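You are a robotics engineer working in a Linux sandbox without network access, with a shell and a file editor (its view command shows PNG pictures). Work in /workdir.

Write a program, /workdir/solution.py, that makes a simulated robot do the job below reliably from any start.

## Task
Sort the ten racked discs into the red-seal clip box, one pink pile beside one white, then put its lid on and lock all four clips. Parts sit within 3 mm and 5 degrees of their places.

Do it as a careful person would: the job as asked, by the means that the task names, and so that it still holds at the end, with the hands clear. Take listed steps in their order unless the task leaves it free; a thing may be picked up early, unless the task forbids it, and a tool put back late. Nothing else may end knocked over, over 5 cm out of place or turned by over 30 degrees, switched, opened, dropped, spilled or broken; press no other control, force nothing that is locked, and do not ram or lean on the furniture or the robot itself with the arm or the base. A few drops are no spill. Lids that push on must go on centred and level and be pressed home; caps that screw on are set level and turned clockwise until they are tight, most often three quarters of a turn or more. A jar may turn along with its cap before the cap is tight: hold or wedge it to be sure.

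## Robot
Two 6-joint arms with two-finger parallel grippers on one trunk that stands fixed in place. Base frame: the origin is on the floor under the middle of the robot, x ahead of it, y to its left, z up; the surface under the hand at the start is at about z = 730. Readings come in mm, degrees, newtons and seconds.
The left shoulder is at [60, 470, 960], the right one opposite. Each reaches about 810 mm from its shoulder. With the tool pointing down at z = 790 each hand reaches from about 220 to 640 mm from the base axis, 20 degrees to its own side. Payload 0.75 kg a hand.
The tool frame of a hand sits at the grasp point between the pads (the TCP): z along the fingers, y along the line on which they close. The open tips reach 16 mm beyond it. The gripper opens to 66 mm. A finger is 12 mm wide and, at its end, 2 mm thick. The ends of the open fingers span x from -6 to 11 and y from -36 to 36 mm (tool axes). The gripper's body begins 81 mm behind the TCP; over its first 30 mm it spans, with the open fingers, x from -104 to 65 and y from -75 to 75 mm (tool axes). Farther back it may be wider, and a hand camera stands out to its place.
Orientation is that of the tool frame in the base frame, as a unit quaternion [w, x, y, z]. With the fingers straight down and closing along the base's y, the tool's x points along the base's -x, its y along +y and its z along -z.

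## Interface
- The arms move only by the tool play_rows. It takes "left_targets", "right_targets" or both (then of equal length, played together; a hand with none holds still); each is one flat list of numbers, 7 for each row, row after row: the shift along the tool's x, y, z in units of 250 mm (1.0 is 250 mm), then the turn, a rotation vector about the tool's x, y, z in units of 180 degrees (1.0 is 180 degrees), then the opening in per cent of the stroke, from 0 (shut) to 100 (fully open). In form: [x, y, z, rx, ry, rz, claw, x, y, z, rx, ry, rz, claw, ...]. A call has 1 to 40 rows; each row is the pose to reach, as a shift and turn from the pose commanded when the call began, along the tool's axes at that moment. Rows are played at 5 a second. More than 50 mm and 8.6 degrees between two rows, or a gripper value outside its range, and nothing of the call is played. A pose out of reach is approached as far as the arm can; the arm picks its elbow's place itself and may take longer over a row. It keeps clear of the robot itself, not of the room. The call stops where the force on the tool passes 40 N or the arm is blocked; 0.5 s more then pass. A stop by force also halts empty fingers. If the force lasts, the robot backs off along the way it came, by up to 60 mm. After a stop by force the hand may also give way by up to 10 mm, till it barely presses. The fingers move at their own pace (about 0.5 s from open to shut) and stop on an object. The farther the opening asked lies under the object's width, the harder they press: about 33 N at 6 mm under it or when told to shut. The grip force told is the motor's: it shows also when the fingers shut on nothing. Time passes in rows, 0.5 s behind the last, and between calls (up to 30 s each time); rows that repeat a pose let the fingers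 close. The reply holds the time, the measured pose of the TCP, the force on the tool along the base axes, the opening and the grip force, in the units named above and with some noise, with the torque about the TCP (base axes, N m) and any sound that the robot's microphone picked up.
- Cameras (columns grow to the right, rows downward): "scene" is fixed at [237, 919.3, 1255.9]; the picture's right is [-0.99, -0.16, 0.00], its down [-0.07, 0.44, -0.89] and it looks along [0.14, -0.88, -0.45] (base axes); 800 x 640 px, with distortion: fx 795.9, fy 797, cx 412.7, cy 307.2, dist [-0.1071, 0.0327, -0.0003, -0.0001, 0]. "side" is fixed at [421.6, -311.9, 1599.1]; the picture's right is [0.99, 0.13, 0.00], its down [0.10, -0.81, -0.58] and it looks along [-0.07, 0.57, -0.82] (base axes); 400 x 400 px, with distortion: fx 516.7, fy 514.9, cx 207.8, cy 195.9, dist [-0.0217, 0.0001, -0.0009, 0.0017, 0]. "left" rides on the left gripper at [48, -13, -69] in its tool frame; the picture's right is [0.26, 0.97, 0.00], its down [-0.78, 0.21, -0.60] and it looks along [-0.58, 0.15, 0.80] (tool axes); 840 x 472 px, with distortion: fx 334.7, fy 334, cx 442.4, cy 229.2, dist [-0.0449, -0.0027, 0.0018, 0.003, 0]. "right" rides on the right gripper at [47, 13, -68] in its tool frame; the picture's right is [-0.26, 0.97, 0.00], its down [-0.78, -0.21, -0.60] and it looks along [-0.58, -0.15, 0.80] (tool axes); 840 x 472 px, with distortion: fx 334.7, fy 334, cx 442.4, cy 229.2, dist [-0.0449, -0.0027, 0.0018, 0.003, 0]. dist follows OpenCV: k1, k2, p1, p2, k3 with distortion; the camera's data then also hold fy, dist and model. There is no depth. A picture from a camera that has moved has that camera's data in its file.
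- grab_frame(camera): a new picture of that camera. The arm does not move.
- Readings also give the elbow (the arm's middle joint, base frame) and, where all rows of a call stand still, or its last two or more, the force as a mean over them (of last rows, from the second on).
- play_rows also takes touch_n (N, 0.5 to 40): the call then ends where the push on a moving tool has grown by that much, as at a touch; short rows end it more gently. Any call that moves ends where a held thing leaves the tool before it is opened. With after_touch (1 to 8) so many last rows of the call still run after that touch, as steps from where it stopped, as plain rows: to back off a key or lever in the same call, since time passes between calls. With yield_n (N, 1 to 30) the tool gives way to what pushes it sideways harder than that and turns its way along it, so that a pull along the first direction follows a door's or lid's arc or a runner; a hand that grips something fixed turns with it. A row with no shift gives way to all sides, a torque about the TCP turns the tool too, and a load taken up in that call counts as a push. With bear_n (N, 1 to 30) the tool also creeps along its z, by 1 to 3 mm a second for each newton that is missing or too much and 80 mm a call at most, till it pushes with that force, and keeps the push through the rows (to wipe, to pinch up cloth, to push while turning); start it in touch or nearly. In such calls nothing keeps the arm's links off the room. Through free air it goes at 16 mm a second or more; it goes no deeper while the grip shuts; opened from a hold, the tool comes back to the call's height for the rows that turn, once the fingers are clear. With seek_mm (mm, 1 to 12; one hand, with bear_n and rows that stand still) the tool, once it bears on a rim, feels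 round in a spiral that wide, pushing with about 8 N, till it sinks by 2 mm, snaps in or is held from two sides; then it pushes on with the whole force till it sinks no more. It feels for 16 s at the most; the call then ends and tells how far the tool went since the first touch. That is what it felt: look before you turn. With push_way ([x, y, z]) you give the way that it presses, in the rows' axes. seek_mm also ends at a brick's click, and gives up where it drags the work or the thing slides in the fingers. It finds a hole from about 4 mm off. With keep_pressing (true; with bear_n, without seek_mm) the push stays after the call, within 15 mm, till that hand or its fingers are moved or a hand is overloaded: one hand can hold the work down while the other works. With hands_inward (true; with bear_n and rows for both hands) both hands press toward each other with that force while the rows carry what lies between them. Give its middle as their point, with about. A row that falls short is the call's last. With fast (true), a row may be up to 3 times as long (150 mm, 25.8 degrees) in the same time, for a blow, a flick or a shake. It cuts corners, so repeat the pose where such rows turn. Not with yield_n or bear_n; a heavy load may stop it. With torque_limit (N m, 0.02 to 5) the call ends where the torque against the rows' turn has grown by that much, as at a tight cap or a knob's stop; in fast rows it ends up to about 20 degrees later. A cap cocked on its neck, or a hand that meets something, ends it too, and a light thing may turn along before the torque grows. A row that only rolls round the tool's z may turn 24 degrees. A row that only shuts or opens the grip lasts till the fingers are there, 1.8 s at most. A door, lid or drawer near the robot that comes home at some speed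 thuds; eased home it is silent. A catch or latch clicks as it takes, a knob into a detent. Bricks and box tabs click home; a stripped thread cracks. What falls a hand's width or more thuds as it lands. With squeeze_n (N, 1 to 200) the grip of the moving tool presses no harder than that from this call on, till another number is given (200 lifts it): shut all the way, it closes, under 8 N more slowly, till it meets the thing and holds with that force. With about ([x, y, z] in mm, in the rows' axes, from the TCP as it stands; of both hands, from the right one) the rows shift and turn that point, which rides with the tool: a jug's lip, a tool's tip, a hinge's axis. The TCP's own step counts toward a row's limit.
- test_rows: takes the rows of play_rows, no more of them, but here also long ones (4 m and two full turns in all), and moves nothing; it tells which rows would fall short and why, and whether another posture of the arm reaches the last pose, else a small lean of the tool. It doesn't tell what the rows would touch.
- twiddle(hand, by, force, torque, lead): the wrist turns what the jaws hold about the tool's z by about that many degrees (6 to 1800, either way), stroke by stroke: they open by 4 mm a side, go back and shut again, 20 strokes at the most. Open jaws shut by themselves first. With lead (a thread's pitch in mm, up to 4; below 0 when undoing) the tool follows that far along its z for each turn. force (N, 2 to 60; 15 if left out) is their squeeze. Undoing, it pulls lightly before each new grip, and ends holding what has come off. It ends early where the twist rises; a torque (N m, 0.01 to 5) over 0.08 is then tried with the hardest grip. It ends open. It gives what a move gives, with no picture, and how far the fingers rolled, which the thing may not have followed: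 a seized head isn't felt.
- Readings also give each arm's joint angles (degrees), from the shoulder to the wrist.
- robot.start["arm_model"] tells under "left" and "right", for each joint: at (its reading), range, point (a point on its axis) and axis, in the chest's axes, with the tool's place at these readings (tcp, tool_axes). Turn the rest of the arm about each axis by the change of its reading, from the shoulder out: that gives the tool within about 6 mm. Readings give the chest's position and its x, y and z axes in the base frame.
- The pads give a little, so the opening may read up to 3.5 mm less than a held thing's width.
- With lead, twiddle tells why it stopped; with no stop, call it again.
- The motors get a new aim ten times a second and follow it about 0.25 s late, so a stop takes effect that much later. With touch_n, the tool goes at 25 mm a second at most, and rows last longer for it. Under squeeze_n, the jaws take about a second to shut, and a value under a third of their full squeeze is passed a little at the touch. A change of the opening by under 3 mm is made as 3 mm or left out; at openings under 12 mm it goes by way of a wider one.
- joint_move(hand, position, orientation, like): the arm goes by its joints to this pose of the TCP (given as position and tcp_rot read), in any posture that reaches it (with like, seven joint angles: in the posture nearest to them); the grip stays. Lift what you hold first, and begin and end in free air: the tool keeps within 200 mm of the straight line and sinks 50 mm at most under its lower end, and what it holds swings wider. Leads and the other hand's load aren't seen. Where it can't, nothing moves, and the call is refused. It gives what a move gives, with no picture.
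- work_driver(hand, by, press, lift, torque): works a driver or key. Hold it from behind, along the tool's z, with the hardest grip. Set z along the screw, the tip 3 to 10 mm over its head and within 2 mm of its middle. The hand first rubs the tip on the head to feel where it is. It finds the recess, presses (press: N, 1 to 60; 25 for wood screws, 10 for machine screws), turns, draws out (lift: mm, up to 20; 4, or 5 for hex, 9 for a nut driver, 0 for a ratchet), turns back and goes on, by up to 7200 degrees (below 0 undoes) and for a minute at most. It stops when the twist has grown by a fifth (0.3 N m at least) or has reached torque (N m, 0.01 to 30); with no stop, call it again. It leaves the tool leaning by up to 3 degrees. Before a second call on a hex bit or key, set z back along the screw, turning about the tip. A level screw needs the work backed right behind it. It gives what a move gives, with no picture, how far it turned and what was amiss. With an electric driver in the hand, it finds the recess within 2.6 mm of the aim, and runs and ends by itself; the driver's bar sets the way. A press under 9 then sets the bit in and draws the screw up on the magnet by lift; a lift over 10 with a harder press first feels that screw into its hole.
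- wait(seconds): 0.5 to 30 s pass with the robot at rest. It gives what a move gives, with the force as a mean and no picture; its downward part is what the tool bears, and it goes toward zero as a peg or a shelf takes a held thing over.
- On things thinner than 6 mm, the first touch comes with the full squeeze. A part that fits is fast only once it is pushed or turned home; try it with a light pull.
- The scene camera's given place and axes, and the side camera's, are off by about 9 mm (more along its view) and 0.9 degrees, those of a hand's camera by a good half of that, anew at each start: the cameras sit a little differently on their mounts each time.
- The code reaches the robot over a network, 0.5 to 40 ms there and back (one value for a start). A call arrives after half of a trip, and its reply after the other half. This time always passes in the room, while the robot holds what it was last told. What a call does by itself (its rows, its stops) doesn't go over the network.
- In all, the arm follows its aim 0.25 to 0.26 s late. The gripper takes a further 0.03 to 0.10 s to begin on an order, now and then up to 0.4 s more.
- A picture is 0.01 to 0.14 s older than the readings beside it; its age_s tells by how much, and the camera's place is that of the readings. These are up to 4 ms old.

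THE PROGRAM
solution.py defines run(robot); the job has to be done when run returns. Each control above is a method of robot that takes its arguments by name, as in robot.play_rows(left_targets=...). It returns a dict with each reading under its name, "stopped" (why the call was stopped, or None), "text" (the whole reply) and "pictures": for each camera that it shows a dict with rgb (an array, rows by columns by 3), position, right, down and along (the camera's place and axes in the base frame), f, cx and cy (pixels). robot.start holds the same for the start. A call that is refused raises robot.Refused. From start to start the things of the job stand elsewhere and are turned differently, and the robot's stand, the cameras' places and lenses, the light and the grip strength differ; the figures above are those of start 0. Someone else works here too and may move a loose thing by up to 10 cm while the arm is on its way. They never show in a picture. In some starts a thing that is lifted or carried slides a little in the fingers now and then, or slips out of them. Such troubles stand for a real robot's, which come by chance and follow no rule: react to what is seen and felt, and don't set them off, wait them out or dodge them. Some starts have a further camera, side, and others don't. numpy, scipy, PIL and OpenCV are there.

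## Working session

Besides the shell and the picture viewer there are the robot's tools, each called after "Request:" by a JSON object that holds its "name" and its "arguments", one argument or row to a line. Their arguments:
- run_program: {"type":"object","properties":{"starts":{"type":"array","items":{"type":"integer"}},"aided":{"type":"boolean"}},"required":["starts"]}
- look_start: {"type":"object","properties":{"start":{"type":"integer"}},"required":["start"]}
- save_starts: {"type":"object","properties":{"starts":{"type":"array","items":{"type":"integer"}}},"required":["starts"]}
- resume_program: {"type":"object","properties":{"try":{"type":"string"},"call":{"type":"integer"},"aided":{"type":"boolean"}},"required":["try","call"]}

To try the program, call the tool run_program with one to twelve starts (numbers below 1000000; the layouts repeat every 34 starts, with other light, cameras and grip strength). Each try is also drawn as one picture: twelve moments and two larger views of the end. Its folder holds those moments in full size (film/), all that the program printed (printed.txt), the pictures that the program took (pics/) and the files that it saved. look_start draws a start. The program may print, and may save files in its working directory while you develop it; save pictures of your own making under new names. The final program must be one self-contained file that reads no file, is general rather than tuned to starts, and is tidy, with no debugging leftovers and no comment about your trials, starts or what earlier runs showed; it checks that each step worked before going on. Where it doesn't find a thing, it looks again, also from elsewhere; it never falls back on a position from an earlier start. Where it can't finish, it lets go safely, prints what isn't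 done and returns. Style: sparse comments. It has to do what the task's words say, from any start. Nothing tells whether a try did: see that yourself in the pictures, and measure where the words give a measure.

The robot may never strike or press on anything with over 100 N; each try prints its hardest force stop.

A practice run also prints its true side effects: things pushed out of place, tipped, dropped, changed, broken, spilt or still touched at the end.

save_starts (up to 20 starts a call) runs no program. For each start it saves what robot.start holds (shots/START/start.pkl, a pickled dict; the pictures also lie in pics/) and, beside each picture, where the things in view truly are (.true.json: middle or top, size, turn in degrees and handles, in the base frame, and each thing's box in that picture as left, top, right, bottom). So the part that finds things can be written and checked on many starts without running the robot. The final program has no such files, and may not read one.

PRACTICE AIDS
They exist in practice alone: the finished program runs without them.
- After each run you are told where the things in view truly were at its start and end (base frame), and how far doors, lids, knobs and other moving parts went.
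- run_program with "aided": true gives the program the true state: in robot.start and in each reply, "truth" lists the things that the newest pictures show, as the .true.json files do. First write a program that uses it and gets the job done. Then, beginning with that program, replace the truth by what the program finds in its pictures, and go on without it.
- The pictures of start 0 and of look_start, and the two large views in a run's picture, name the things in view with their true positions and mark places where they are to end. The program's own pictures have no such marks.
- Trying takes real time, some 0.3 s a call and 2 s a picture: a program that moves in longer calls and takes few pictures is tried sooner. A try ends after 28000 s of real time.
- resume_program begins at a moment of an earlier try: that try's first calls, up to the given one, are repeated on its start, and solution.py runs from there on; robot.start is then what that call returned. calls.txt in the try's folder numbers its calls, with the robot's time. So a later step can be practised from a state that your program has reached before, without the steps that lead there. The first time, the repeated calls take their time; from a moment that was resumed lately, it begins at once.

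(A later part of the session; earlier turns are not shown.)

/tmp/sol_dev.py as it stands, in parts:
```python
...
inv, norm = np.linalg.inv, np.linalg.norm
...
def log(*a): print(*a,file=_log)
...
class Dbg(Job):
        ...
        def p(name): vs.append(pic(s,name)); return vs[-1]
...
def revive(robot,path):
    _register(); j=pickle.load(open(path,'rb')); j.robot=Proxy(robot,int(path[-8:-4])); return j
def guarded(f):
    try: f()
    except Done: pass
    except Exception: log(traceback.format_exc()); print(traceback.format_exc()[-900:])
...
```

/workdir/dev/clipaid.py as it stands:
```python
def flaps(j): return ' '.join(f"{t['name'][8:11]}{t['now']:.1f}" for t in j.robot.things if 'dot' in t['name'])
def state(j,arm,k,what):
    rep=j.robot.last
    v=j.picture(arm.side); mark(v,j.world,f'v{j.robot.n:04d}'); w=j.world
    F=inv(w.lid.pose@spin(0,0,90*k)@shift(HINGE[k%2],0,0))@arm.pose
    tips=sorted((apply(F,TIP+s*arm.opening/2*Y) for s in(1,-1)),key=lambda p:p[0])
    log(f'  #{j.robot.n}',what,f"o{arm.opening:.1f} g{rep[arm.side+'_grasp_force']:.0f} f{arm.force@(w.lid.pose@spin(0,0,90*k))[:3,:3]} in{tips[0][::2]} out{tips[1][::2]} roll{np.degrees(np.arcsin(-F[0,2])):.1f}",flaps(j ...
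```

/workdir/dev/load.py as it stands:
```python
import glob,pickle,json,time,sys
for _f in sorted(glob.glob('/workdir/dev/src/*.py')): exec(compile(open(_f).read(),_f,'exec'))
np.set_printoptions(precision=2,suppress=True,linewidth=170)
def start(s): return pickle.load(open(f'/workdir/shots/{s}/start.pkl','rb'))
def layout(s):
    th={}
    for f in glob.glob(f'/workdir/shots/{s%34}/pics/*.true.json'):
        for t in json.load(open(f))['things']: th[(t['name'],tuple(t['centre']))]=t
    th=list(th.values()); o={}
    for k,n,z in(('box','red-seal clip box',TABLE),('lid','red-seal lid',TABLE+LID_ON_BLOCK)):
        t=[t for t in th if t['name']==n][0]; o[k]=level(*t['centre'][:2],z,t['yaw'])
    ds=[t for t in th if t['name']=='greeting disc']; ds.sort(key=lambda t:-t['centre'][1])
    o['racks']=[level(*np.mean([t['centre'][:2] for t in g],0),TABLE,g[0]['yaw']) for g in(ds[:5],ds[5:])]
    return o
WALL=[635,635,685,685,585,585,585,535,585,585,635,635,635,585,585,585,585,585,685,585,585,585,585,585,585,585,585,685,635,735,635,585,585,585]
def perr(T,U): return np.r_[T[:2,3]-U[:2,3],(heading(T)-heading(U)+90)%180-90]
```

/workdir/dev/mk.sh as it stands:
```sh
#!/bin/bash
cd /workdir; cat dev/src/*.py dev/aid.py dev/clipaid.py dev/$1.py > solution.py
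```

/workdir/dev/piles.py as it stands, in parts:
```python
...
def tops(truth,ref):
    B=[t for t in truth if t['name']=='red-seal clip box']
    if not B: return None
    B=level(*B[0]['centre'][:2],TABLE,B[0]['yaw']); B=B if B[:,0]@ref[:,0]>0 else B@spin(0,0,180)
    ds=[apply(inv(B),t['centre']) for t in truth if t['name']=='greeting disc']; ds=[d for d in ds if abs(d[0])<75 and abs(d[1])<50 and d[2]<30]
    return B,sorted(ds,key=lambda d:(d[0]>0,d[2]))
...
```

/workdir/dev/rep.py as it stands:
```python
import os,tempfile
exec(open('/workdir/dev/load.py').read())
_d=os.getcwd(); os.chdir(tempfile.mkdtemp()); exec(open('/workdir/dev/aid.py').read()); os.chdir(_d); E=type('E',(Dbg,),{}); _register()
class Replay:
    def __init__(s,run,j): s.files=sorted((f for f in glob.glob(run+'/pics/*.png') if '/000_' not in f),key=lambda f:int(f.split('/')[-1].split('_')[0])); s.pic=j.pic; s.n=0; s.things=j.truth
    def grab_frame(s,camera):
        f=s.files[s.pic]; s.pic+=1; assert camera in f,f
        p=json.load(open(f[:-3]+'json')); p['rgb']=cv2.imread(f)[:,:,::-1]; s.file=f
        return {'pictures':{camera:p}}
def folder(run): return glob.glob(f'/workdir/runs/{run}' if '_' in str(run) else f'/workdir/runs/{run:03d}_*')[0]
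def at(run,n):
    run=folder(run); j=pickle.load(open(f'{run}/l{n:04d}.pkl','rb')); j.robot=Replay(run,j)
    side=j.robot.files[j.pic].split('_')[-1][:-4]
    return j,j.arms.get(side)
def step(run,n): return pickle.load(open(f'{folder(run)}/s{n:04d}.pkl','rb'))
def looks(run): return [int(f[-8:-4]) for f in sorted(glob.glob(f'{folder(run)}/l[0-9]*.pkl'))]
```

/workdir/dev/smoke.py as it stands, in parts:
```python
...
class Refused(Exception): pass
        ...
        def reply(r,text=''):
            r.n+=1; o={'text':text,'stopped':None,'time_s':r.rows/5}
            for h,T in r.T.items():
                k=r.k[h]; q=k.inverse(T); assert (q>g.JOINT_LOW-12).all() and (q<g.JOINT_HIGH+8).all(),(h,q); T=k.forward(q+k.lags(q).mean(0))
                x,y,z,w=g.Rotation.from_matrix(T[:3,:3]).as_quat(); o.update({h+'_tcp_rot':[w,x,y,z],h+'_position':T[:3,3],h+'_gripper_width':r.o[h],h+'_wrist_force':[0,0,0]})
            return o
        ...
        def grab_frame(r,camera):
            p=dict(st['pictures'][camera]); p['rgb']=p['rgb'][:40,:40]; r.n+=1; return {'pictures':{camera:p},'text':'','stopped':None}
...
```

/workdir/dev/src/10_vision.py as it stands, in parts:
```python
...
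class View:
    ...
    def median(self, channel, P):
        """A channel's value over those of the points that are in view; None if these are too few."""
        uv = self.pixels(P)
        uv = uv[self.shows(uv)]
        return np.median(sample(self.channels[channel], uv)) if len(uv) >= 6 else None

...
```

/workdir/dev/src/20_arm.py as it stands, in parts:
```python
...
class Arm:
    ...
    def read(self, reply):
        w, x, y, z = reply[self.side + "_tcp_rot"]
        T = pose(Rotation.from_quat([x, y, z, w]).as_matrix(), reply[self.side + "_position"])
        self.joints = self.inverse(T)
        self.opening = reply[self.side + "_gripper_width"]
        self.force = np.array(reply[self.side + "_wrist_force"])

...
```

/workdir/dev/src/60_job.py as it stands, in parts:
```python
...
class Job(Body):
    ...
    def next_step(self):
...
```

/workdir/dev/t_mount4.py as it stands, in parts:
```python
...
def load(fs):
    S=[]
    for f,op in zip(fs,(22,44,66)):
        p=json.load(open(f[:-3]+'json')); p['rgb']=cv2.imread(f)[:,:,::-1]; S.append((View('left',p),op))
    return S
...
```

View /workdir/dev/m.png

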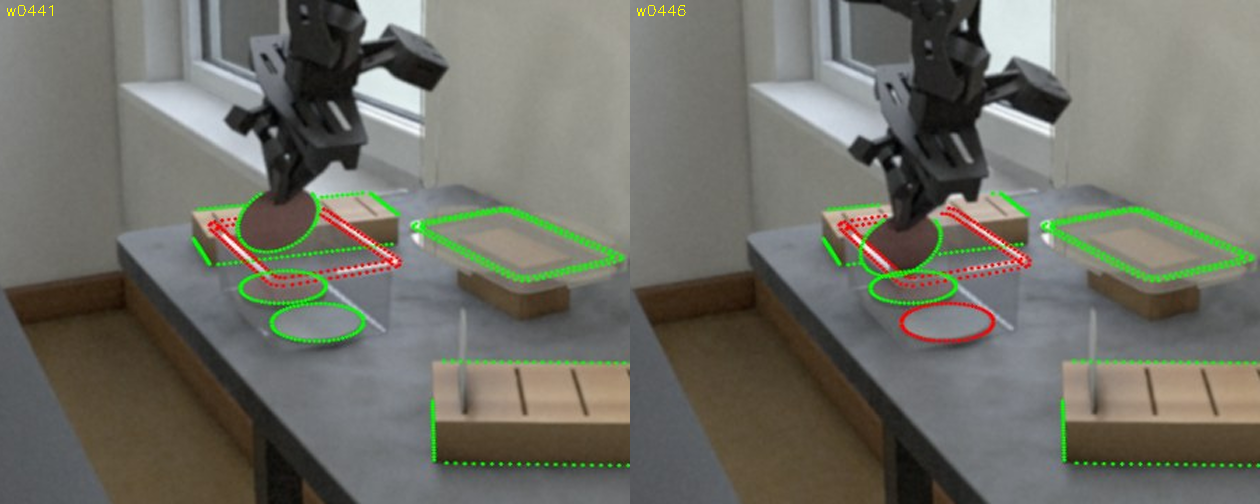

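```bash
cd /workdir; cat > dev/p2.py <<'EOF'
class E(Dbg):
    def send(s,arm,commands,openings,pressing=False):
        b=arm.joints.copy(); c=arm.command.copy(); super().send(arm,commands,openings,pressing)
        with np.printoptions(precision=2): log(f'   #{s.robot.n} n{len(commands)} dcmd',arm.command-c,'dq',arm.joints-b,'lag',arm.joints-arm.command,'f',arm.force.round(0),'j3',s.robot.reply[arm.side+'_joint angles'][2])
def run(robot):
    j=revive(robot,'/workdir/runs/064_start131/s0432.pkl'); j.__class__=E
    guarded(j.next_step())
EOF
dev/mk.sh p2
```

```text
(no output)
```

Request:
{"name": "resume_program", "arguments": {
  "try": "064_start131",
  "call": 432,
  "aided": true
}}

```text
start 131: the program ran to its end; ended at 599 s after 25 calls; force stops 0; side effects: none; picture: runs/065_start131/film.png
truly, at the start (base frame, mm): red-seal clip box middle [419.0, 150.0, 760.0], turned -92.0 degrees; greeting disc middle [412.0, 322.0, 775.0], turned -97.0 degrees; greeting disc middle [448.0, 318.0, 775.0], turned -97.0 degrees; greeting disc middle [484.0, 313.0, 775.0], turned -97.0 degrees; greeting disc middle [519.0, 308.0, 775.0], turned -97.0 degrees; greeting disc middle [555.0, 304.0, 775.0], turned -97.0 degrees; greeting disc middle [428.0, -75.0, 775.0], turned -120.0 degrees; greeting disc middle [460.0, -93.0, 775.0], turned -120.0 degrees; greeting disc middle [491.0, -110.0, 775.0], turned -120.0 degrees; greeting disc middle [522.0, -128.0, 775.0], turned -120.0 degrees; greeting disc middle [553.0, -146.0, 775.0], turned -120.0 degrees; red-seal lid middle [585.0, 96.0, 776.0], turned -88.0 degrees; disc rack middle [491.0, -110.0, 744.0], turned -120.0 degrees; red lid four-dot clip middle [520.0, 94.0,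 780.0], turned to 0.0 degrees (shut 90.0, open 0.0); disc rack middle [484.0, 313.0, 744.0], turned -97.0 degrees; red lid one-dot clip middle [588.0, 4.0, 780.0], turned to 0.0 degrees (shut 90.0, open 0.0)
truly, at the end (base frame, mm): red-seal clip box middle [419.0, 151.0, 760.0], turned -92.0 degrees; greeting disc middle [420.0, 184.0, 736.0], turned -172.0 degrees; greeting disc middle [416.0, 116.0, 733.0], turned 8.0 degrees; greeting disc middle [417.0, 184.0, 737.0], turned -174.0 degrees; greeting disc middle [419.0, 185.0, 734.0], turned -173.0 degrees; greeting disc middle [417.0, 115.0, 734.0], turned 171.0 degrees; greeting disc middle [430.0, -75.0, 775.0], turned -120.0 degrees; greeting disc middle [419.0, 187.0, 738.0], turned -131.0 degrees; greeting disc middle [416.0, 116.0, 736.0], turned 139.0 degrees; greeting disc middle [416.0, 188.0, 740.0], turned -145.0 degrees; greeting disc middle [419.0, 187.0, 741.0], turned -139.0 degrees; red-seal lid middle [585.0, 96.0, 776.0], turned -88.0 degrees; red lid four-dot clip middle [520.0, 94.0, 780.0], turned to 0.0 degrees (shut 90.0, open 0.0); red lid three-dot clip middle [582.0, 189.0, 780.0], turned to 0.0 degrees (shut 90.0, open 0.0); lid block middle [585.0, 96.0, 752.0], turned -88.0 degrees; red lid one-dot clip middle [588.0, 4.0, 780.0], turned to 0.0 degrees (shut 90.0, open 0.0)
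truly, parts that move: red lid four-dot clip turns from 90 (shut) to 0 (open) degrees: 0 at the start, 0 to 0 on the way, 0 at the end; red lid one-dot clip turns from 90 (shut) to 0 (open) degrees: 0 at the start, 0 to 0 on the way, 0 at the end; red lid three-dot clip turns from 90 (shut) to 0 (open) degrees: 0 at the start, 0 to 0 on the way, 0 at the end
```

```bash
cd /workdir; cut -c1-260 runs/065_start131/log.txt
```

```text
== #432 lay_disc t=0 wall=727,99,0.0,s26 0.00 0.20
  plan pink (np.float64(3.052098439806086), (0, 24, 0))
   #433 play_rows None ['time_s: 570.0', 'left_position: [363.2, 67.9, 948.5]', 'left_tcp_rot: [-0.346, -0.612, 0.613, -0.362]', 'left_wrist_force: [3.7, -3.3, -5.9]', 'left_mean force: [2.9, -2.83, -5.28]', 'left_torque: [-0.03, 0.04, 0.15]', 'left_gripper_wi
   #433 n23 dcmd [-39.62 -46.33   8.79 -78.96  53.38 -75.4 ] dq [-39.78 -47.7    9.05 -79.56  53.17 -74.16] lag [-0.08  0.72  0.33  0.11 -0.46 -0.05] f [6. 1. 4.] j3 0.0
   #434 play_rows None ["left joints allow a turn about the tool's z of: [220.0, -120.0]"]
   #434 n26 dcmd [ -8.99  23.31 -40.84 102.28  43.87  17.32] dq [ -8.9   22.39 -41.26 101.88  44.46  17.6 ] lag [ 0.05  0.45  0.3  -0.3   0.49  0.53] f [-9. 10.  0.] j3 0.0
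  scene#436 r0:76/104 r1:104/104 box:89/160 lid:118/160 disc:47/47 slide [-0. -0.  0.]
  #435 l t0.5 o0.4 corr[ 0.  -0.2  0.2] r0:76/104 !r1:104/104 box:89/160 !lid:118/160 disc:47/47 P:42/42 W:34/34 Ebox[-5.7  1.8  0.3] held[ 2.5  0.  33.8  0.1] inbox[ 44.8  -3.5 118.8] err[ 0.7 -1.  -0.2]
   #437 n7 dcmd [ 0.71  3.42  5.97  0.37 -8.38 -1.88] dq [ 0.55  3.5   5.06  0.5  -8.35 -1.87] lag [-0.11  0.52 -0.6  -0.17  0.53  0.54] f [ 1. -1.  3.] j3 0.0
   #438 n3 dcmd [-0.37 -1.83 -0.   -0.47 -0.    0.  ] dq [ 0.02 -0.03 -0.18 -0.37  0.02 -0.06] lag [ 0.28  2.31 -0.78 -0.06  0.56  0.47] f [-1.  1. -5.] j3 0.0
   #439 n3 dcmd [-0.1  -0.26  0.48  0.   -0.2  -0.2 ] dq [-0.2   0.04 -0.08  0.03  0.02 -0.2 ] lag [ 0.18  2.62 -1.34 -0.04  0.77  0.47] f [ 10. -10.  -4.] j3 0.0
  scene#441 r0:66/90 r1:104/104 box:61/132 lid:110/160 disc:45/47 slide [-0. -0.  0.]
  #440 l t0.6 o0.4 corr[ 0.   0.1 -0.1] r0:66/90 !r1:104/104 box:61/132 !lid:110/160 disc:45/47 P:48/48 W:33/33 Ebox[-5.7  1.7  0.3] held[ 2.4  0.  33.8  0.1] inbox[49.9 -2.3 63.5] err[ 0.8 -1.  -0.5]
   #442 n4 dcmd [ 0.67  3.56  1.7   0.73 -2.97 -0.71] dq [ 0.15  1.71  2.13  0.72 -3.24 -1.04] lag [-0.34  0.77 -0.92 -0.04  0.49  0.15] f [-0. -2.  8.] j3 0.0
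   #443 n3 dcmd [-0.   -2.25 -1.57 -0.48  1.08  0.93] dq [ 0.14 -0.62 -0.63 -0.4   0.67  0.82] lag [-0.2   2.4   0.02  0.04  0.08  0.03] f [ 2. -1. -8.] j3 0.0
   #444 n3 dcmd [ 0.    2.28  1.68 -0.08 -1.17 -1.03] dq [ 0.19  0.43  1.01 -0.06 -0.79 -0.7 ] lag [-0.01  0.55 -0.66  0.05  0.46  0.36] f [ 2. -1.  6.] j3 0.0
  scene#446 r0:51/73 r1:103/104 box:70/139 lid:111/160 disc:25/46 slide [ 0.  0. -0.]
  #445 l t0.5 o0.4 corr[ 0.2 -0.6 -0. ] r0:51/73 !r1:103/104 box:70/139 !lid:111/160 disc:25/46 !P:18/50 W:29/29 Ebox[-5.7  0.   0.3] held[ 2.3  0.1 33.8  0. ] inbox[57.1  0.4 39.1] err[ 1.2 -1.6 -0.9]
   #447 n3 dcmd [-0.36 -2.27 -1.16  0.    0.95  0.67] dq [-0.42 -0.41 -0.71 -0.14  0.98  0.29] lag [-0.07  2.41 -0.21 -0.09  0.49 -0.01] f [ 2. -2. -8.] j3 0.0
   #448 n3 dcmd [ 0.45  2.01  1.05  0.55 -0.73 -0.52] dq [ 0.24  0.1   0.81  0.41 -0.54 -0.37] lag [-0.28  0.51 -0.44 -0.23  0.68  0.14] f [ 2. -1.  4.] j3 0.0
   #449 n3 dcmd [ 0.    0.   -0.78 -0.61 -0.03  0.51] dq [ 0.23 -0.02  0.09 -0.48 -0.3   0.48] lag [-0.05  0.48  0.44 -0.1   0.42  0.12] f [-7.  8.  4.] j3 0.0
   #450 n2 dcmd [0. 0. 0. 0. 0. 0.] dq [ 0.01  0.04 -0.04  0.05 -0.5   0.04] lag [-0.04  0.52  0.39 -0.04 -0.08  0.16] f [-5.  6.  2.] j3 0.0
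   #451 n3 dcmd [-1.26  2.18 -3.41 -0.26  1.34 -0.96] dq [-1.13  2.21 -3.45 -0.16  1.57 -0.55] lag [0.09 0.55 0.35 0.05 0.15 0.56] f [-8. 10.  3.] j3 0.0
   #452 n10 dcmd [-1.35  5.65 -4.48 -0.35 -0.94 -1.5 ] dq [-1.13  5.53 -4.69 -0.61 -0.44 -1.43] lag [ 0.31  0.44  0.14 -0.2   0.64  0.63] f [-9. 10.  5.] j3 0.0
  #453 l t0.2 o27.7 corr[-0.  -0.4  0.2] r0:34/50 box:27/43 disc:48/48 P:28/30 !W:9/11 Ebox[-5.9  0.5  0.4] LEAN[36.8  0.3 16.1] slope12 finger-1.6 true[37.   1.3 17. ]T168
   #454 n3 dcmd [-0.09 -2.69 -1.78 -0.41  2.51  0.83] dq [-0.32 -1.11 -0.88  0.01  1.52  0.28] lag [ 0.08  2.02  1.03  0.22 -0.35  0.08] f [ 1. -1. -8.] j3 0.0
   #455 n4 dcmd [-0.   -5.63 -1.59 -0.23  6.93  2.04] dq [ 0.04 -5.22 -2.74 -0.26  7.57  2.07] lag [ 0.12  2.43 -0.12  0.19  0.3   0.11] f [ 2. -1. -7.] j3 0.0
   #456 n8 dcmd [ -1.38 -14.95   5.23 -10.16  -0.78   1.4 ] dq [ -1.44 -15.18   5.15 -10.26  -0.87   1.29] lag [ 0.06  2.2  -0.2   0.09  0.2   0.  ] f [ 10. -11.  -3.] j3 0.0
  #457 l t0.1 o65.5 corr[-0.3  0.2 -0.2] r0:86/86 r1:34/34 box:146/147 lid:116/116 P:41/60 W:57/60 Ebox[-5.9  1.   0.5] Elid[-6.   2.2  0.1]
  true piles [-35.1   1.8   3. ] [-36.    0.7   4. ] [-35.1   1.8   6. ] [34.   1.2  4. ]T1 [33.   0.2  6. ]T2 [32.9  3.2  7. ]T2 [36.   1.3  8. ]T178 [36.9  4.3 10. ]T178 [36.   1.3 11. ]T178
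  est piles [array([36. ,  0.6]), array([-36.1,   1. ])] 
```

```bash
cd /workdir; cat dev/piles.py; cat > dev/t_fin.py <<'EOF'
exec(open('/workdir/dev/rep.py').read())
exec(open('/workdir/dev/piles.py').read().split('for run in')[0].split('\n',2)[2])
# end state of each whole run: deviation from place, and from own pile's mean
rows=[]
for d in sorted(glob.glob('/workdir/runs/06[0-4]_*')):
    fs=sorted(glob.glob(d+'/s0*.pkl')); res=[]
    for f in fs:
        try: j=pickle.load(open(f,'rb'))
        except Exception as e: continue
        if j.world.racked or j.world.current or j.world.box.local is None: continue
        r=tops(j.truth,j.world.box.pose)
        if r and len(r[1])>=8:
            P=np.array([p[:2] for p in r[1]]); s=np.sign(P[:,0]); dev=P-np.c_[s*35.8,0*s]
            rel=np.vstack([P[s==k]-P[s==k].mean(0) for k in (1,-1)])
            res.append((norm(dev,axis=1).max(),norm(rel,axis=1).max()))
    if res: rows.append((*res[0],*np.median(res[-2:],0))); print(d.split('/')[-1],np.round(rows[-1],1),end=' | ')
R=np.array(rows); print('\n',len(R),'>3:',(R>3).mean(0).round(2),'>4',(R>4).mean(0).round(2),'>6',(R>6).mean(0).round(2))
EOF
python3 dev/t_fin.py
```

```text
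# piles.py RUN... : true top discs in the box frame, whenever they change
exec(open('/workdir/dev/rep.py').read())
def tops(truth,ref):
    B=[t for t in truth if t['name']=='red-seal clip box']
    if not B: return None
    B=level(*B[0]['centre'][:2],TABLE,B[0]['yaw']); B=B if B[:,0]@ref[:,0]>0 else B@spin(0,0,180)
    ds=[apply(inv(B),t['centre']) for t in truth if t['name']=='greeting disc']; ds=[d for d in ds if abs(d[0])<75 and abs(d[1])<50 and d[2]<30]
    return B,sorted(ds,key=lambda d:(d[0]>0,d[2]))
for run in sys.argv[1:]:
    print(run); last=None
    for f in sorted(glob.glob(folder(run)+'/s0*.pkl')):
        j=pickle.load(open(f,'rb'))
        if j.world.racked or j.world.current or j.world.box.local is None: continue
        r=tops(j.truth,j.world.box.pose)
        if r and len(r[1])>=8:
            dev=[d[:2]-(np.sign(d[0])*PILE_X,0) for d in r[1]]
            print('  ',f[-8:-4],Job.next_step(j).__name__ if Job.next_step(j) else '',r[0][:2,3],round(heading(r[0])),' '.join(f'{a:.0f},{b:.0f}' for a,b in dev).replace('-0','0'),'max %.1f'%norm(dev,axis=1).max())
060_start102 [1.3 1.2 1.8 1.4] | 060_start103 [ 2.9  2.8  8.6 11.1] | 060_start105 [2.  0.7 1.6 1. ] | 060_start107 [ 9.8  5.7 10.4  7.2] | 060_start108 [4.9 3.2 4.9 2.8] | 060_start109 [3.3 2.8 3.3 3. ] | 060_start110 [1.3 0.8 4.1 1. ] | 060_start111 [2.2 1.5 2.2 1.7] | 060_start114 [2.1 1.2 8.7 1.8] | 060_start115 [1.5 1.3 2.1 1.6] | 060_start96 [4.3 3.3 4.1 3.1] | 062_start108 [1.5 1.5 1.9 1.7] | 062_start111 [2.6 2.6 9.  3. ] | 062_start116 [2.1 2.4 2.7 2.2] | 062_start118 [2.4 2.  2.1 1.8] | 062_start119 [1.4 1.3 1.1 0.9] | 062_start120 [2.1 0.9 2.7 1. ] | 062_start122 [1.8 1.3 2.  1.2] | 062_start123 [2.6 1.6 1.9 1.6] | 062_start124 [1.3 0.8 1.1 0.9] | 062_start126 [1.5 1.1 1.9 1.2] | 062_start127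 [2.  1.6 2.7 1.4] | 063_start109 [3.4 2.  3.3 1.7] | 063_start113 [3.2 2.  9.  2.1] | 063_start128 [4.1 3.3 4.7 3.6] | 063_start129 [1.7 1.9 1.9 1.6] | 063_start132 [4.2 3.6 4.7 3.6] | 063_start134 [2.  1.  2.6 1.3] | 063_start147 [2.2 1.6 9.9 1.7] | 063_start87 [3.7 3.  4.5 2.6] | 064_start104 [2.2 1.5 1.8 1.4] | 064_start113 [2.4 2.2 2.9 2.1] | 064_start131 [8.9 4.4 9.4 3.8] | 064_start134 [2.1 2.4 3.7 2.3] | 064_start150 [3.6 1.6 5.5 1.3] | 064_start151 [1.3 1.4 1.4 1. ] | 
 36 >3: [0.3 0.2 0.5 0.2] >4 [0.2 0.1 0.4 0.1] >6 [0.1 0.  0.2 0.1]
```

```bash
cd /workdir; cat dev/lay.py; cat > dev/t_bad.py <<'EOF'
import re,sys,glob,numpy as np
for d in sys.argv[1:]:
    L=open(f'/workdir/runs/{d}/log.txt').read().split('\n'); worst=0; blk=[]
    for l in L:
        if l.startswith('=='): blk=[]
        blk.append(l)
        if 'true piles' in l:
            P=np.array([[float(x) for x in m.split()] for m in re.findall(r'\[([^\]]+)\]',l)])
            if not len(P): continue
            dev=np.hypot(abs(P[:,0])-35.8,P[:,1]).max()
            if dev>3 and dev>worst+0.9:
                print(d,blk[0][:22],[b[7:].split(',',1)[-1] for b in blk if 'plan' in b])
                for b in blk:
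                    if 'inbox' in b and ' l ' in b or 'inbox' in b and ' r ' in b: last=b
                print('   ',last.split()[0],last.split()[1],last[last.index('held'):])
                for b in blk:
                    if 'LEAN' in b: print('   ',b.split()[0],re.findall(r'!?disc:\S+',b),b[b.index('LEAN'):])
                print('   ',' '.join(f'{p[0]:.0f},{p[1]:.1f}' for p in P))
            worst=max(worst,dev)
EOF
python3 dev/t_bad.py 060_start107 060_start108 060_start109 060_start96 063_start109 063_start113 063_start128 063_start132 063_start87 064_start150
```

```text
# lay.py RUN... : where each disc came to rest, against where it was let go
exec(open('/workdir/dev/rep.py').read())
exec(open('/workdir/dev/piles.py').read().split('for run in')[0].split('\n',2)[2])
rows=[]
for d in sorted(sum((glob.glob(f'/workdir/runs/{int(a):03d}_*') for a in sys.argv[1:] if a.isdigit()),[])):
    ss=sorted(glob.glob(d+'/s0*.pkl')); ls=looks(d.split('/')[-1]); txt=open(d+'/log.txt').read(); prev={}
    for f,g in zip(ss,ss[1:]):
        j=pickle.load(open(f,'rb'))
        if not isinstance(j.world.disc.parent,Arm): continue
        k=pickle.load(open(g,'rb')); col=j.world.current.colour
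        if k.counts[col]==j.counts[col]: continue
        a,b=int(f[-8:-4]),int(g[-8:-4]); blk=txt.split(f'== #{a} ')[1].split('\n== ')[0]
        plan=eval(re.findall(r'plan \w+ \(.*?, (\(.*?\))\)',blk)[0]); sg=1 if col=='pink' else -1
        num=lambda s:np.array(s.split(),float)
        m=re.findall(r'inbox\[(.*?)\] err\[(.*?)\]',blk); r=tops(k.truth,k.world.box.pose)
        if not m or not r: continue
        est,err=num(m[-1][0]),num(m[-1][1]); own=[p for p in r[1] if p[0]*sg>0]
        if len(own)!=k.counts[col]: continue
        ys=[p[1]*sg for p in own]; moved=max([abs(x-y) for x,y in zip(ys,prev.get(col,[]))],default=0); prev[col]=ys
        arm=j.world.disc.parent; h=j.world.disc.local
        rows.append((d.split('start')[-1],arm.side[0],col[0],len(own),*plan,h[0,3],est[1]*sg,(est-err)[1]*sg,ys[-1],own[-1][0]*sg-PILE_X,moved,heading(k.world.box.pose@spin(0,0,PILE_END[col]))))
pickle.dump(rows,open('/tmp/lay.pkl','wb'))
A=np.array([r[3:] for r in rows],float); rms=lambda v:np.sqrt(np.mean(np.square(v)))
print(len(A),'rms est %.2f true at release %.2f rest %.2f  rest-release %.2f moved>1.5: %d'%(rms(A[:,5]),rms(A[:,6]),rms(A[:,7]),rms(A[:,7]-A[:,6]),(A[:,9]>1.5).sum()))
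for r in rows:
    if abs(r[10])>2.3 or r[12]>1.6: print(*[f'{x:.1f}' if isinstance(x,float) else x for x in r])
for name,c in (('n',0),('way',1),('tilt',2),('flip',3)):
    print(name,' '.join(f'{v:.0f}:n{(A[:,c]==v).sum()} m{np.mean((A[:,7]-A[:,6])[A[:,c]==v]):.1f} r{rms(A[A[:,c]==v,7]):.1f}' for v in np.unique(A[:,c])))
060_start107 == #337 lay_disc t=396 [' (0, 24, 0))']
    #348 l held[ 6.5  0.2 27.2  0.1] inbox[52.9  3.7 46.9] err[-2.3  3.2  3.9]
    #356 ['disc:39/47'] LEAN[36.   2.2 14.2] slope9 finger-2.1 true[31.1 -7.1  6. ]T176 [30.7 -4.9  7. ]T176 [35.  -0.5  9. ]T176 [35.7  3.7 13. ]T171
    #358 ['disc:38/47'] LEAN[36.1  1.7 14.4] slope8 finger-3.7 true[-35.8  -0.1   8. ]T4 [36.2  2.9 12. ]T173
    #360 ['disc:41/47'] LEAN[36.1  1.9 14.4] slope7 finger-3.6 true[-35.6   1.3   9. ]T7 [36.2  2.9 12. ]T174
    -36,-0.1 -36,2.1 -36,3.5 -36,2.1 36,-7.1 32,-6.5 32,-4.3 36,1.5 36,2.9
060_start107 == #386 lay_disc t=454 [' (0, 24, 0))']
    #396 l held[ 6.2  0.2 28.5  0.2] inbox[54.3  3.6 47.6] err[-1.1  1.6  3.6]
    #404 ['disc:34/47'] LEAN[35.5 -1.3 16.6] slope10 finger-2.7 true[30.9 -8.5  7. ]T176 [30.5 -6.3  8. ]T176 [35.  -0.5  9. ]T176 [36.   1.5 10. ]T176 [37.  -1.6 14. ]T171
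    #406 ['disc:32/46'] LEAN[35.4 -0.8 16. ] slope9 finger-1.5 true[30.9 -8.5  6. ]T176 [29.9 -5.5  8. ]T176 [35.  -0.5  9. ]T176 [36.   1.5 10. ]T176 [36.4 -0.8 14. ]T172
    #408 ['disc:35/46'] LEAN[35.5 -0.  15.6] slope9 finger0.4 true[36.6  0.6 14. ]T172
    -35,-0.9 -36,1.3 -35,2.7 -36,1.3 34,-8.3 31,-8.5 30,-5.5 35,-0.5 36,1.5 36,0.1
060_start108 == #379 lay_disc t=443 [' (0, 24, 180))']
    #389 l held[ 3.3 -0.1 27.9  0.1] inbox[55.  -0.5 42.8] err[-0.9 -1.6  2.8]
    #397 ['disc:40/40'] LEAN[36.2  0.9 14. ] slope10 finger1.2 true[35.8 -0.1 15. ]T9
    #399 ['disc:42/42'] LEAN[36.5 -0.1 13.8] slope10 finger-0.4 true[35.8 -0.1 15. ]T9
    -36,-1.3 -36,-1.3 -36,-1.3 -36,-1.3 34,2.0 33,0.6 31,1.9 34,1.1 35,1.6 36,-1.0
060_start109 == #292 lay_disc t=354 [' (0, 24, 0))']
    #302 l held[ 5.1  0.  34.9 -0. ] inbox[54.3 -0.1 40.6] err[-0.2  1.3 -0.4]
    #310 ['disc:32/44'] LEAN[35.1 -0.6 15.7] slope11 finger-1.9 true[36.2 -2.9 15. ]T166
    -36,-0.3 -36,-0.3 -36,-1.6 -36,-0.3 35,1.2 36,0.3 36,0.3 35,-3.3
060_start96 == #167 lay_disc t=211 [' (0, 24, 180))']
    #177 r held[ 2.8 -0.  33.7 -0.1] inbox[57.   2.7 46.8] err[ 1.2  0.4 -1.2]
    #184 ['disc:46/46'] LEAN[35.1 -0.4 15.1] slope15 finger1.2 true[33.2 -0.6 16. ]T165
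    34,-1.8 35,2.2 34,1.2 33,-1.6
060_start96 == #203 lay_disc t=252 [' (0, 24, 180))']
    #213 r held[ 2.4 -0.  33.4 -0.2] inbox[57.2  1.9 43.8] err[ 0.7  1.8 -1.2]
    #220 ['disc:46/46'] LEAN[35.9 -1.1 14.8] slope12 finger-2.8 true[35.1 -1.9 15. ]T168
    #222 ['disc:37/46'] LEAN[36.5 -1.5 14.6] slope11 finger-1.8 true[36.2 -1.  14. ]T171
    #224 ['disc:46/46'] LEAN[37.1 -0.9 14.3] slope11 finger-0.4 true[36.1 -2.  14. ]T169
    34,-2.8 33,0.4 33,0.4 33,-3.6 36,-2.0
063_start109 == #406 lay_disc t=489 [' (0, 24, 180))']
    #417 l held[ 1.4 -0.1 33.9  0.1] inbox[-54.4  -0.1  40.5] err[0.6 2.1 0.5]
    #425 ['disc:44/45'] LEAN[-36.9  -3.7  13.9] slope14 finger-0.1 true[-36.2  -3.9  15. ]T15
    #427 ['disc:44/44'] LEAN[-37.1  -2.5  13.7] slope14 finger2.3 true[-36.7  -3.   15. ]T15
    #429 ['disc:43/44'] LEAN[-37.2  -2.3  13.7] slope14 finger3.0 true[-37.1  -2.1  15. ]T15
    -35,-1.2 -35,-1.2 -34,-0.3 -35,-3.4 37,0.7 36,0.3 37,0.7 37,0.7 36,1.6 37,0.7
063_start128 == #211 lay_disc t=252 [' (0, 24, 0))']
    #220 l held[ 3.4  0.1 34.2  0. ] inbox[55.9 -0.1 40.2] err[ 0.4 -1.1  0.2]
    #228 ['disc:43/45'] LEAN[35.9  0.4 13. ] slope12 finger-0.2 true[36.7  1.5 13. ]T12
    -36,0.3 -36,1.6 36,0.6 36,-0.3 31,-0.2 36,2.0
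063_start132 == #346 lay_disc t=412 [' (0, 24, 0))']
    #357 l held[-0.9 -0.2 39.1 -0.8] inbox[56.1 -1.6 41.1] err[ 0.8 -1.2 -2.9]
    #365 ['disc:43/44'] LEAN[35.8 -4.  16. ] slope14 finger2.4 true[36.2 -3.2 17. ]T15
    -35,-0.1 -36,1.1 -36,0.1 -36,1.1 36,-0.1 36,-1.1 36,-1.1 36,1.9 36,-4.2
063_start87 == #215 lay_disc t=265 [' (0, 8, 0))']
    #221 r held[ 1.5  0.  32.2 -0. ] inbox[64.5 -0.1 41.5] err[-0.   0.1 -0.5]
    #225 ['disc:36/40'] LEAN[34.6 -0.2 13.2] slope10 finger-0.5 true[36.7 -3.6 13. ]T12
    -36,-0.4 -36,-0.4 -36,0.6 35,0.3 35,-0.7 36,-3.7
```

```bash
cd /workdir; cat dev/jolt.py | head -40; for r in 063_start147:481 063_start113:505 062_start111:484 060_start114:517 060_start103:460; do d=${r%:*}; n=${r#*:}; echo $r; awk -v n="#$n" '$1=="=="{p=($2==n)?1:(p?p+1:0)} p==1||(p==2&&c++<2)' runs/$d/log.txt | cut -c1-200; python3 dev/piles.py $d | cut -c1-150; done
```

```text
class E(Dbg):
    def take(s,reply): s.robot.last=reply; super().take(reply)
    def st(j,arm,k,what):
        rep=j.robot.last; j.robot.grab_frame(camera=arm.side); w=j.world; T=j.robot.things
        if what=='touch': j.L0=w.lid.pose@spin(0,0,90*k)
        F=inv(j.L0@shift(HINGE[k%2],0,0))@arm.pose; R=j.L0[:3,:3]
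        tips=sorted((apply(F,TIP+s*arm.opening/2*Y) for s in(1,-1)),key=lambda p:p[0])
        b=np.mean([t['centre'] for t in T if t['name'].startswith('red-seal')],0)@R
        ds=np.array(sorted((t['centre'] for t in T if t['name']=='greeting disc'),key=lambda c:c[2]))@R
        if what=='touch': j.b0,j.d0,j.nd=b,ds.mean(0) if len(ds) else 0,len(ds)
        d=(ds.mean(0)-j.d0-(b-j.b0))[0] if len(ds)==j.nd>0 else np.nan
        fl=[t['now'] for t in T if 'dot' in t['name'] and norm(np.array(t['pivot'])-apply(j.L0,(HINGE[k%2],0,0)))<25]
        log(f"J {what} o{arm.opening:.1f} g{rep[arm.side+'_grasp_force']:.0f} in{tips[0][0]:.1f},{tips[0][2]:.1f} out{tips[1][0]:.1f},{tips[1][2]:.1f} box{(b-j.b0)[0]:.1f} slip{d:.1f} top{(ds[-1]-ds.mean(0))[:2] if len(ds) else 0} f{fl[0] if fl else -1:.0f}",'CLICK'*('click' in rep['text']))
def resumed(robot):
    run,n=min(STATES,key=lambda k:norm(np.r_[robot.start['time_s']-STATES[k]]))
    j=revive(robot,f'/workdir/runs/{run}/s{n:04d}.pkl'); j.__class__=E; j.nt=0; return j
STATES={('042_start7',437):573,('042_start0',355):459,('042_start21',373):489}
def clips(j,n=4):
    def go():
        for _ in range(n):
            if j.open_clips:
                try: j.lock_clip()
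                except Trouble as e: log('J TROUBLE',e)
    guarded(go)
063_start147:481
== #481 lock_clip t=588 wall=628,13,-0.5,s12 
  #483 r t0.1 o61.1 corr[-0.1  0.  -0.3] r0:24/30 lid:115/126 Elid[-6.3 -2.1 -1.2]
  #487 r t0.1 o61.1 corr[-0.   0.  -0.1] !r0:13/25 lid:110/123 Elid[-6.4 -2.3 -1.2]
   #492 play_rows None ['heard: click']
  #495 r t0.1 o45.3 corr[-0.3 -0.2 -0.4] r0:28/39 lid:108/125 Elid[-6.1 -2.5 -0.6]
== #495 lock_clip t=611 wall=628,13,-0.5,s12 
  #497 r t0.1 o60.5 corr[ 0.2 -0.2  0.1] !r0:12/13 r1:38/38 lid:67/78 Elid[-5.5 -1.8 -0.6]
063_start147
   0413 pick_lid [362.  32.] 25 0,-1 0,2 1,2 -1,-1 0,1 1,2 0,1 0,0 0,0 0,0 max 2.2
   0431 lay_lid [362.  32.] 25 0,-1 0,2 1,2 -1,-1 0,1 1,2 0,1 0,0 0,0 0,0 max 2.2
   0481 lock_clip [346.  16.] 53 0,7 -1,8 -1,8 -1,9 -2,-5 -3,-5 -3,-6 -3,-7 -3,-7 -6,-7 max 9.4
   0495 lock_clip [347.  18.] 53 3,7 3,8 3,8 3,8 0,-6 0,-6 1,-7 1,-8 1,-8 -2,-8 max 8.6
   0510 lock_clip [345.  19.] 53 3,7 3,8 3,8 3,8 0,-6 0,-6 1,-7 1,-8 1,-8 -2,-8 max 8.6
   0521 lock_clip [346.  17.] 53 3,8 2,9 3,8 3,10 0,-6 1,-4 0,-6 0,-7 0,-7 -2,-6 max 10.0
   0536 inspect [345.  16.] 53 3,8 3,8 3,8 4,9 0,-6 1,-5 0,-6 1,-8 0,-7 -1,-7 max 9.5
063_start113:505
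== #505 lock_clip t=583 wall=628,12,-0.9,s12 
  #507 r t0.1 o61.0 corr[-0.4 -0.  -0.1] r0:17/17 r1:57/58 lid:82/82 Elid[-6.4 -1.4 -1.2]
  #511 r t0.1 o61.0 corr[-0.2 -0.1 -0.1] r1:46/46 lid:77/77 Elid[-6.4 -1.3 -1.2]
   #518 play_rows None ['heard: click']
  #521 r t0.1 o40.4 corr[-0.6  0.1 -0.2] r0:49/56 r1:38/38 lid:75/77 Elid[-5.8 -2.2 -0.9]
== #521 lock_clip t=608 wall=628,12,-0.9,s12 
  #523 r t0.1 o60.4 corr[0.2 0.3 0.1] r0:25/45 lid:127/131 Elid[-6.2 -2.6 -0.9]
063_start113
   0450 pick_lid [364.  32.] 25 0,3 0,3 0,2 -1,0 1,2 0,0 0,1 1,2 1,0 1,0 max 3.1
   0465 lay_lid [364.  32.] 25 0,3 0,3 0,2 -1,0 1,2 0,0 0,1 1,2 1,0 1,0 max 3.1
   0505 lock_clip [356.  26.] 26 0,3 0,3 0,2 -1,0 0,2 0,-1 0,0 0,2 0,-1 1,-1 max 2.8
   0521 lock_clip [354.  34.] 30 1,-1 1,-2 2,-2 1,-5 1,8 1,8 1,8 1,8 1,8 -1,8 max 8.2
   0535 lock_clip [358.  37.] 30 1,-2 1,-2 2,-2 1,-4 1,8 1,8 1,8 1,8 1,8 -1,8 max 8.2
   0547 lock_clip [357.  36.] 30 1,-1 1,-1 2,-2 1,-4 1,9 1,9 1,9 1,8 1,9 0,9 max 9.1
   0561 inspect [359.  33.] 30 1,-1 1,-1 1,-2 1,-4 1,8 1,8 1,8 1,8 1,9 0,9 max 9.1
062_start111:484
== #484 lock_clip t=566 wall=583,12,0.7,s14 
  #486 l t0.1 o60.7 corr[-0.5 -0.1 -0. ] r0:17/17 r1:37/44 lid:80/80 Elid[-0.9 -1.5  0.3]
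  #490 l t0.1 o60.7 corr[-0.1 -0.1  0. ] r1:18/22 lid:68/78 Elid[-0.8 -1.7  0.4]
   #496 play_rows None ['heard: click']
  #499 l t0.1 o44.3 corr[-0.2  0.2 -0.3] r1:41/53 lid:78/79 Elid[ 0.  -0.8  0.5]
== #499 lock_clip t=591 wall=583,12,0.7,s14 
  #501 l t0.1 o61.2 corr[ 0.2 -0.4  0.1] r1:56/59 lid:122/127 Elid[-0.5 -0.4  0.7]
062_start111
   0427 pick_lid [335. 105.] 138 0,2 0,0 0,0 0,-2 1,0 -2,0 1,-1 1,0 1,0 2,2 max 2.8
   0446 lay_lid [335. 105.] 138 0,2 0,0 0,0 0,-2 1,0 -2,0 1,-1 1,0 1,0 2,2 max 2.8
   0474 lock_clip [329. 105.] 139 -1,2 -1,0 -1,0 0,-2 0,0 -3,1 1,0 0,0 1,0 1,2 max 2.7
   0484 lock_clip [330. 106.] 139 -1,2 -1,0 -1,0 -1,-1 0,0 -3,1 1,0 0,0 0,0 1,2 max 2.7
   0499 lock_clip [331.  95.] 147 -1,6 -1,6 -1,6 -1,4 -2,8 -5,8 -2,7 -1,8 -1,8 -2,9 max 9.2
   0510 lock_clip [333.  93.] 147 0,7 0,5 -1,6 -1,4 -2,9 -5,8 -2,7 -1,8 -1,8 -1,8 max 9.2
   0523 inspect [327.  97.] 151 2,4 1,4 1,4 1,8 1,5 0,5 0,4 1,5 0,4 1,5 max 8.4
060_start114:517
== #517 lock_clip t=647 wall=635,108,1.7,s11 
  #519 l t0.1 o60.4 corr[-0.1 -0.2 -0.3] r1:48/76 lid:111/111 Elid[-0.8  5.5  1.4]
  #523 l t0.1 o60.4 corr[ 0.1  0.  -0.2] r1:58/75 lid:108/108 Elid[-0.8  5.4  1.5]
   #527 play_rows None ['heard: click']
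  #530 l t0.1 o45.2 corr[-0.1  0.  -0.1] r1:59/73 lid:113/113 Elid[0.  6.7 1.9]
== #530 lock_clip t=670 wall=635,109,1.7,s11 
  #532 l t0.1 o61.2 corr[-0.5 -0.1 -0.1] r0:21/21 !r1:10/22 lid:75/75 Elid[0.4 6.8 1.7]
060_start114
   0375 pick_lid [381.  75.] 5 -1,0 -1,1 -1,2 -1,0 0,2 1,2 1,2 0,1 1,0 1,0 max 2.2
   0395 lay_lid [381.  75.] 5 -1,0 -1,1 -1,2 -1,0 0,2 1,2 1,2 0,1 1,0 1,0 max 2.2
   0445 pick_lid [377.  74.] 6 -1,0 -1,1 -1,2 -1,0 0,1 0,1 0,1 0,0 1,-1 0,-2 max 1.9
   0465 lay_lid [377.  74.] 5 -1,-1 -1,0 -1,1 -1,-1 0,2 0,2 0,2 0,1 0,0 0,-1 max 1.9
   0517 lock_clip [367.  79.] -176 0,-2 0,-2 0,-2 0,-1 0,0 0,1 1,0 1,0 1,-1 1,1 max 1.7
   0530 lock_clip [369.  73.] 179 0,-9 0,-9 0,-9 0,-9 0,-8 0,-7 0,-1 0,-1 0,-2 -1,-1 max 8.6
   0543 lock_clip [370.  71.] 179 0,-9 0,-9 0,-9 0,-8 0,-7 0,-7 0,-1 0,-1 0,-2 0,0 max 8.6
   0555 lock_clip [368.  73.] 179 0,-8 0,-9 0,-8 0,-8 0,-7 0,-6 0,0 0,0 0,-2 0,0 max 8.6
   0567 inspect [367.  76.] 179 0,-9 0,-9 0,-9 0,-8 0,-7 0,-6 1,-1 1,-1 1,-2 0,0 max 8.6
060_start103:460
== #460 lock_clip t=600 wall=635,39,-0.2,s10 
  #462 l t0.1 o61.3 corr[-0.4  0.  -0.2] r1:101/104 lid:91/91 Elid[ 0.5 -2.3 -0.5]
  #465 l t0.1 o61.3 corr[-0.2  0.1 -0.2] r1:88/104 lid:88/89 Elid[ 0.4 -2.5 -0.5]
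   #467 play_rows None ['heard: click']
  #470 l t0.3 o45.5 corr[-0.1 -0.  -0.2] r1:87/97 lid:86/86 Elid[ 0.2 -1.6 -0.5]
== #470 lock_clip t=623 wall=635,39,-0.1,s10 
  #472 l t0.1 o60.5 corr[ 0.1 -0.1 -0. ] r0:41/41 !r1:6/11 lid:65/66 Elid[ 0.4 -2.1 -0.5]
060_start103
   0378 pick_lid [351.  56.] 103 -1,1 -1,0 -1,-3 0,1 1,1 1,0 1,1 0,2 1,0 1,0 max 3.1
   0398 lay_lid [351.  56.] 103 -1,1 -1,0 -1,-3 0,1 1,1 1,0 1,1 0,2 1,0 1,0 max 3.1
   0446 lock_clip [354.  52.] 102 0,0 0,0 0,-3 0,0 1,1 0,0 0,0 1,2 1,-1 0,0 max 2.7
   0460 lock_clip [353.  51.] 102 0,1 0,0 0,-3 1,0 1,1 1,1 1,1 1,2 1,-1 0,0 max 2.7
   0470 lock_clip [376.  50.] 106 0,7 0,7 1,5 0,1 -3,7 -1,7 0,7 1,5 0,-3 0,-9 max 9.0
   0484 lock_clip [377.  49.] 106 -1,8 -1,7 0,5 -1,1 -3,7 -2,7 -1,8 0,7 0,-2 -1,-8 max 8.3
   0496 inspect [376.  50.] 106 0,7 0,7 1,4 0,0 -3,7 -1,6 -1,7 0,6 0,-3 0,-9 max 9.0
```

```bash
cd /workdir; sed -n '/== #431/,/== #481/p' runs/063_start147/log.txt | cut -c1-250; cat > solution.py <<'EOF'
def run(robot):
    robot.grab_frame(camera="scene")
EOF
sed -n 465,470p runs/060_start103/calls.txt; sed -n 511,521p runs/063_start113/calls.txt;  sed -n 490,499p runs/062_start111/calls.txt; sed -n 523,530p runs/060_start114/calls.txt
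```

```text
== #431 lay_lid t=505 wall=628,13,-0.6,s12 
  #433 r t0.1 o15.2 corr[ 0.2 -0.2  0. ] r0:32/32 box:52/57 lid:67/72 P:43/49 W:30/30 Ebox[-6.  -2.  -0.5] Elid[-8.6 -3.1  0.3] heldlid[-16.3 -82.4  18.7] tilt[-1.3  1.8]
  #435 r t0.1 o15.2 corr[-0.1  0.   0.1] r0:19/19 !r1:11/11 lid:64/71 Elid[-6.3 -2.2  0.1] heldlid[-16.3 -82.3  18.5] tilt[-4.6  7.4]
  #439 r t0.1 o15.2 corr[-0.  0. -0.] r0:24/24 lid:63/72 Elid[-5.9 -2.6 -0.1] heldlid[-16.3 -82.3  18.4] tilt[-4.2  7.4]
  #457 r t0.1 o66.0 corr[0.4 0.2 0.4] r0:52/52 r1:35/35 lid:122/134 Elid[-6.3 -2.5 -0.3]
  #459 r t0.1 o66.0 corr[-0.2  0.  -0.2] r0:52/74 lid:117/140 Elid[-6.2 -2.6 -0.3]
  misfit 3.7 [-3.5  4.5 65.3 -1.6 -0.4 -0.8] [([357.0, 34.0, 760.0], 24.0, 0), ([357.0, 35.0, 794.0], -156.0, 2)]
  misfit 3.7 [-3.5  4.5 65.3 -1.6 -0.4 -0.8] [([357.0, 34.0, 760.0], 24.0, 0), ([357.0, 35.0, 794.0], -156.0, 2)]
  #461 r t0.1 o60.1 corr[ 0.  -0.2 -0.1] r0:49/74 lid:87/95 Elid[-6.2 -2.4 -0.3]
  #468 r t0.1 o66.0 corr[ 0.   0.3 -0. ] r0:88/104 lid:114/138 Elid[-5.8 -1.7 -1. ]
  #470 r t0.1 o66.0 corr[-0.3  0.1 -0.2] r0:62/75 lid:100/120 Elid[-5.7 -2.1 -1. ]
  misfit 0.9 [-6.8  1.  63.9 -0.2 -0.3  0.4] [([355.0, 29.0, 760.0], 25.0, 0), ([355.0, 30.0, 792.0], -154.0, 0)]
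  misfit 0.9 [-6.8  1.  63.9 -0.2 -0.3  0.4] [([355.0, 29.0, 760.0], 25.0, 0), ([355.0, 30.0, 792.0], -154.0, 0)]
  #472 r t0.1 o60.1 corr[ 0.  -0.1 -0. ] r0:45/71 lid:83/94 Elid[-5.6 -1.9 -1. ]
   #473 play_rows None ['heard: snap']
  #479 r t0.3 o66.0 corr[ 0.2 -0.   0. ] r0:86/104 lid:100/122 Elid[-6.3 -1.6 -1.1]
  #481 r t0.1 o66.0 corr[-0.4  0.  -0.2] r0:65/85 lid:122/138 Elid[-5.9 -1.7 -1.1]
  misfit 0.0 [-20.9  -7.6  63.8   0.    0.1  28.4] [([346.0, 16.0, 760.0], 53.0, 0), ([346.0, 16.0, 792.0], -126.0, 0)]
== #481 lock_clip t=588 wall=628,13,-0.5,s12 
465 609.6 s grab_frame
466 611.6 s play_rows
467 619.3 s play_rows
468 621.1 s play_rows
469 623.0 s play_rows
470 623.0 s grab_frame
511 592.8 s grab_frame
512 594.0 s play_rows
513 595.1 s play_rows
514 596.2 s play_rows
515 598.3 s play_rows
516 601.2 s play_rows
517 602.3 s play_rows
518 604.0 s play_rows
519 605.7 s play_rows
520 607.6 s play_rows
521 607.6 s grab_frame
490 572.9 s grab_frame
491 574.1 s play_rows
492 575.2 s play_rows
493 576.3 s play_rows
494 578.4 s play_rows
495 586.0 s play_rows
496 587.1 s play_rows
497 588.8 s play_rows
498 590.7 s play_rows
499 590.7 s grab_frame
523 653.7 s grab_frame
524 654.9 s play_rows
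525 657.0 s play_rows
526 664.7 s play_rows
527 666.3 s play_rows
528 668.0 s play_rows
529 670.0 s play_rows
530 670.0 s grab_frame
```

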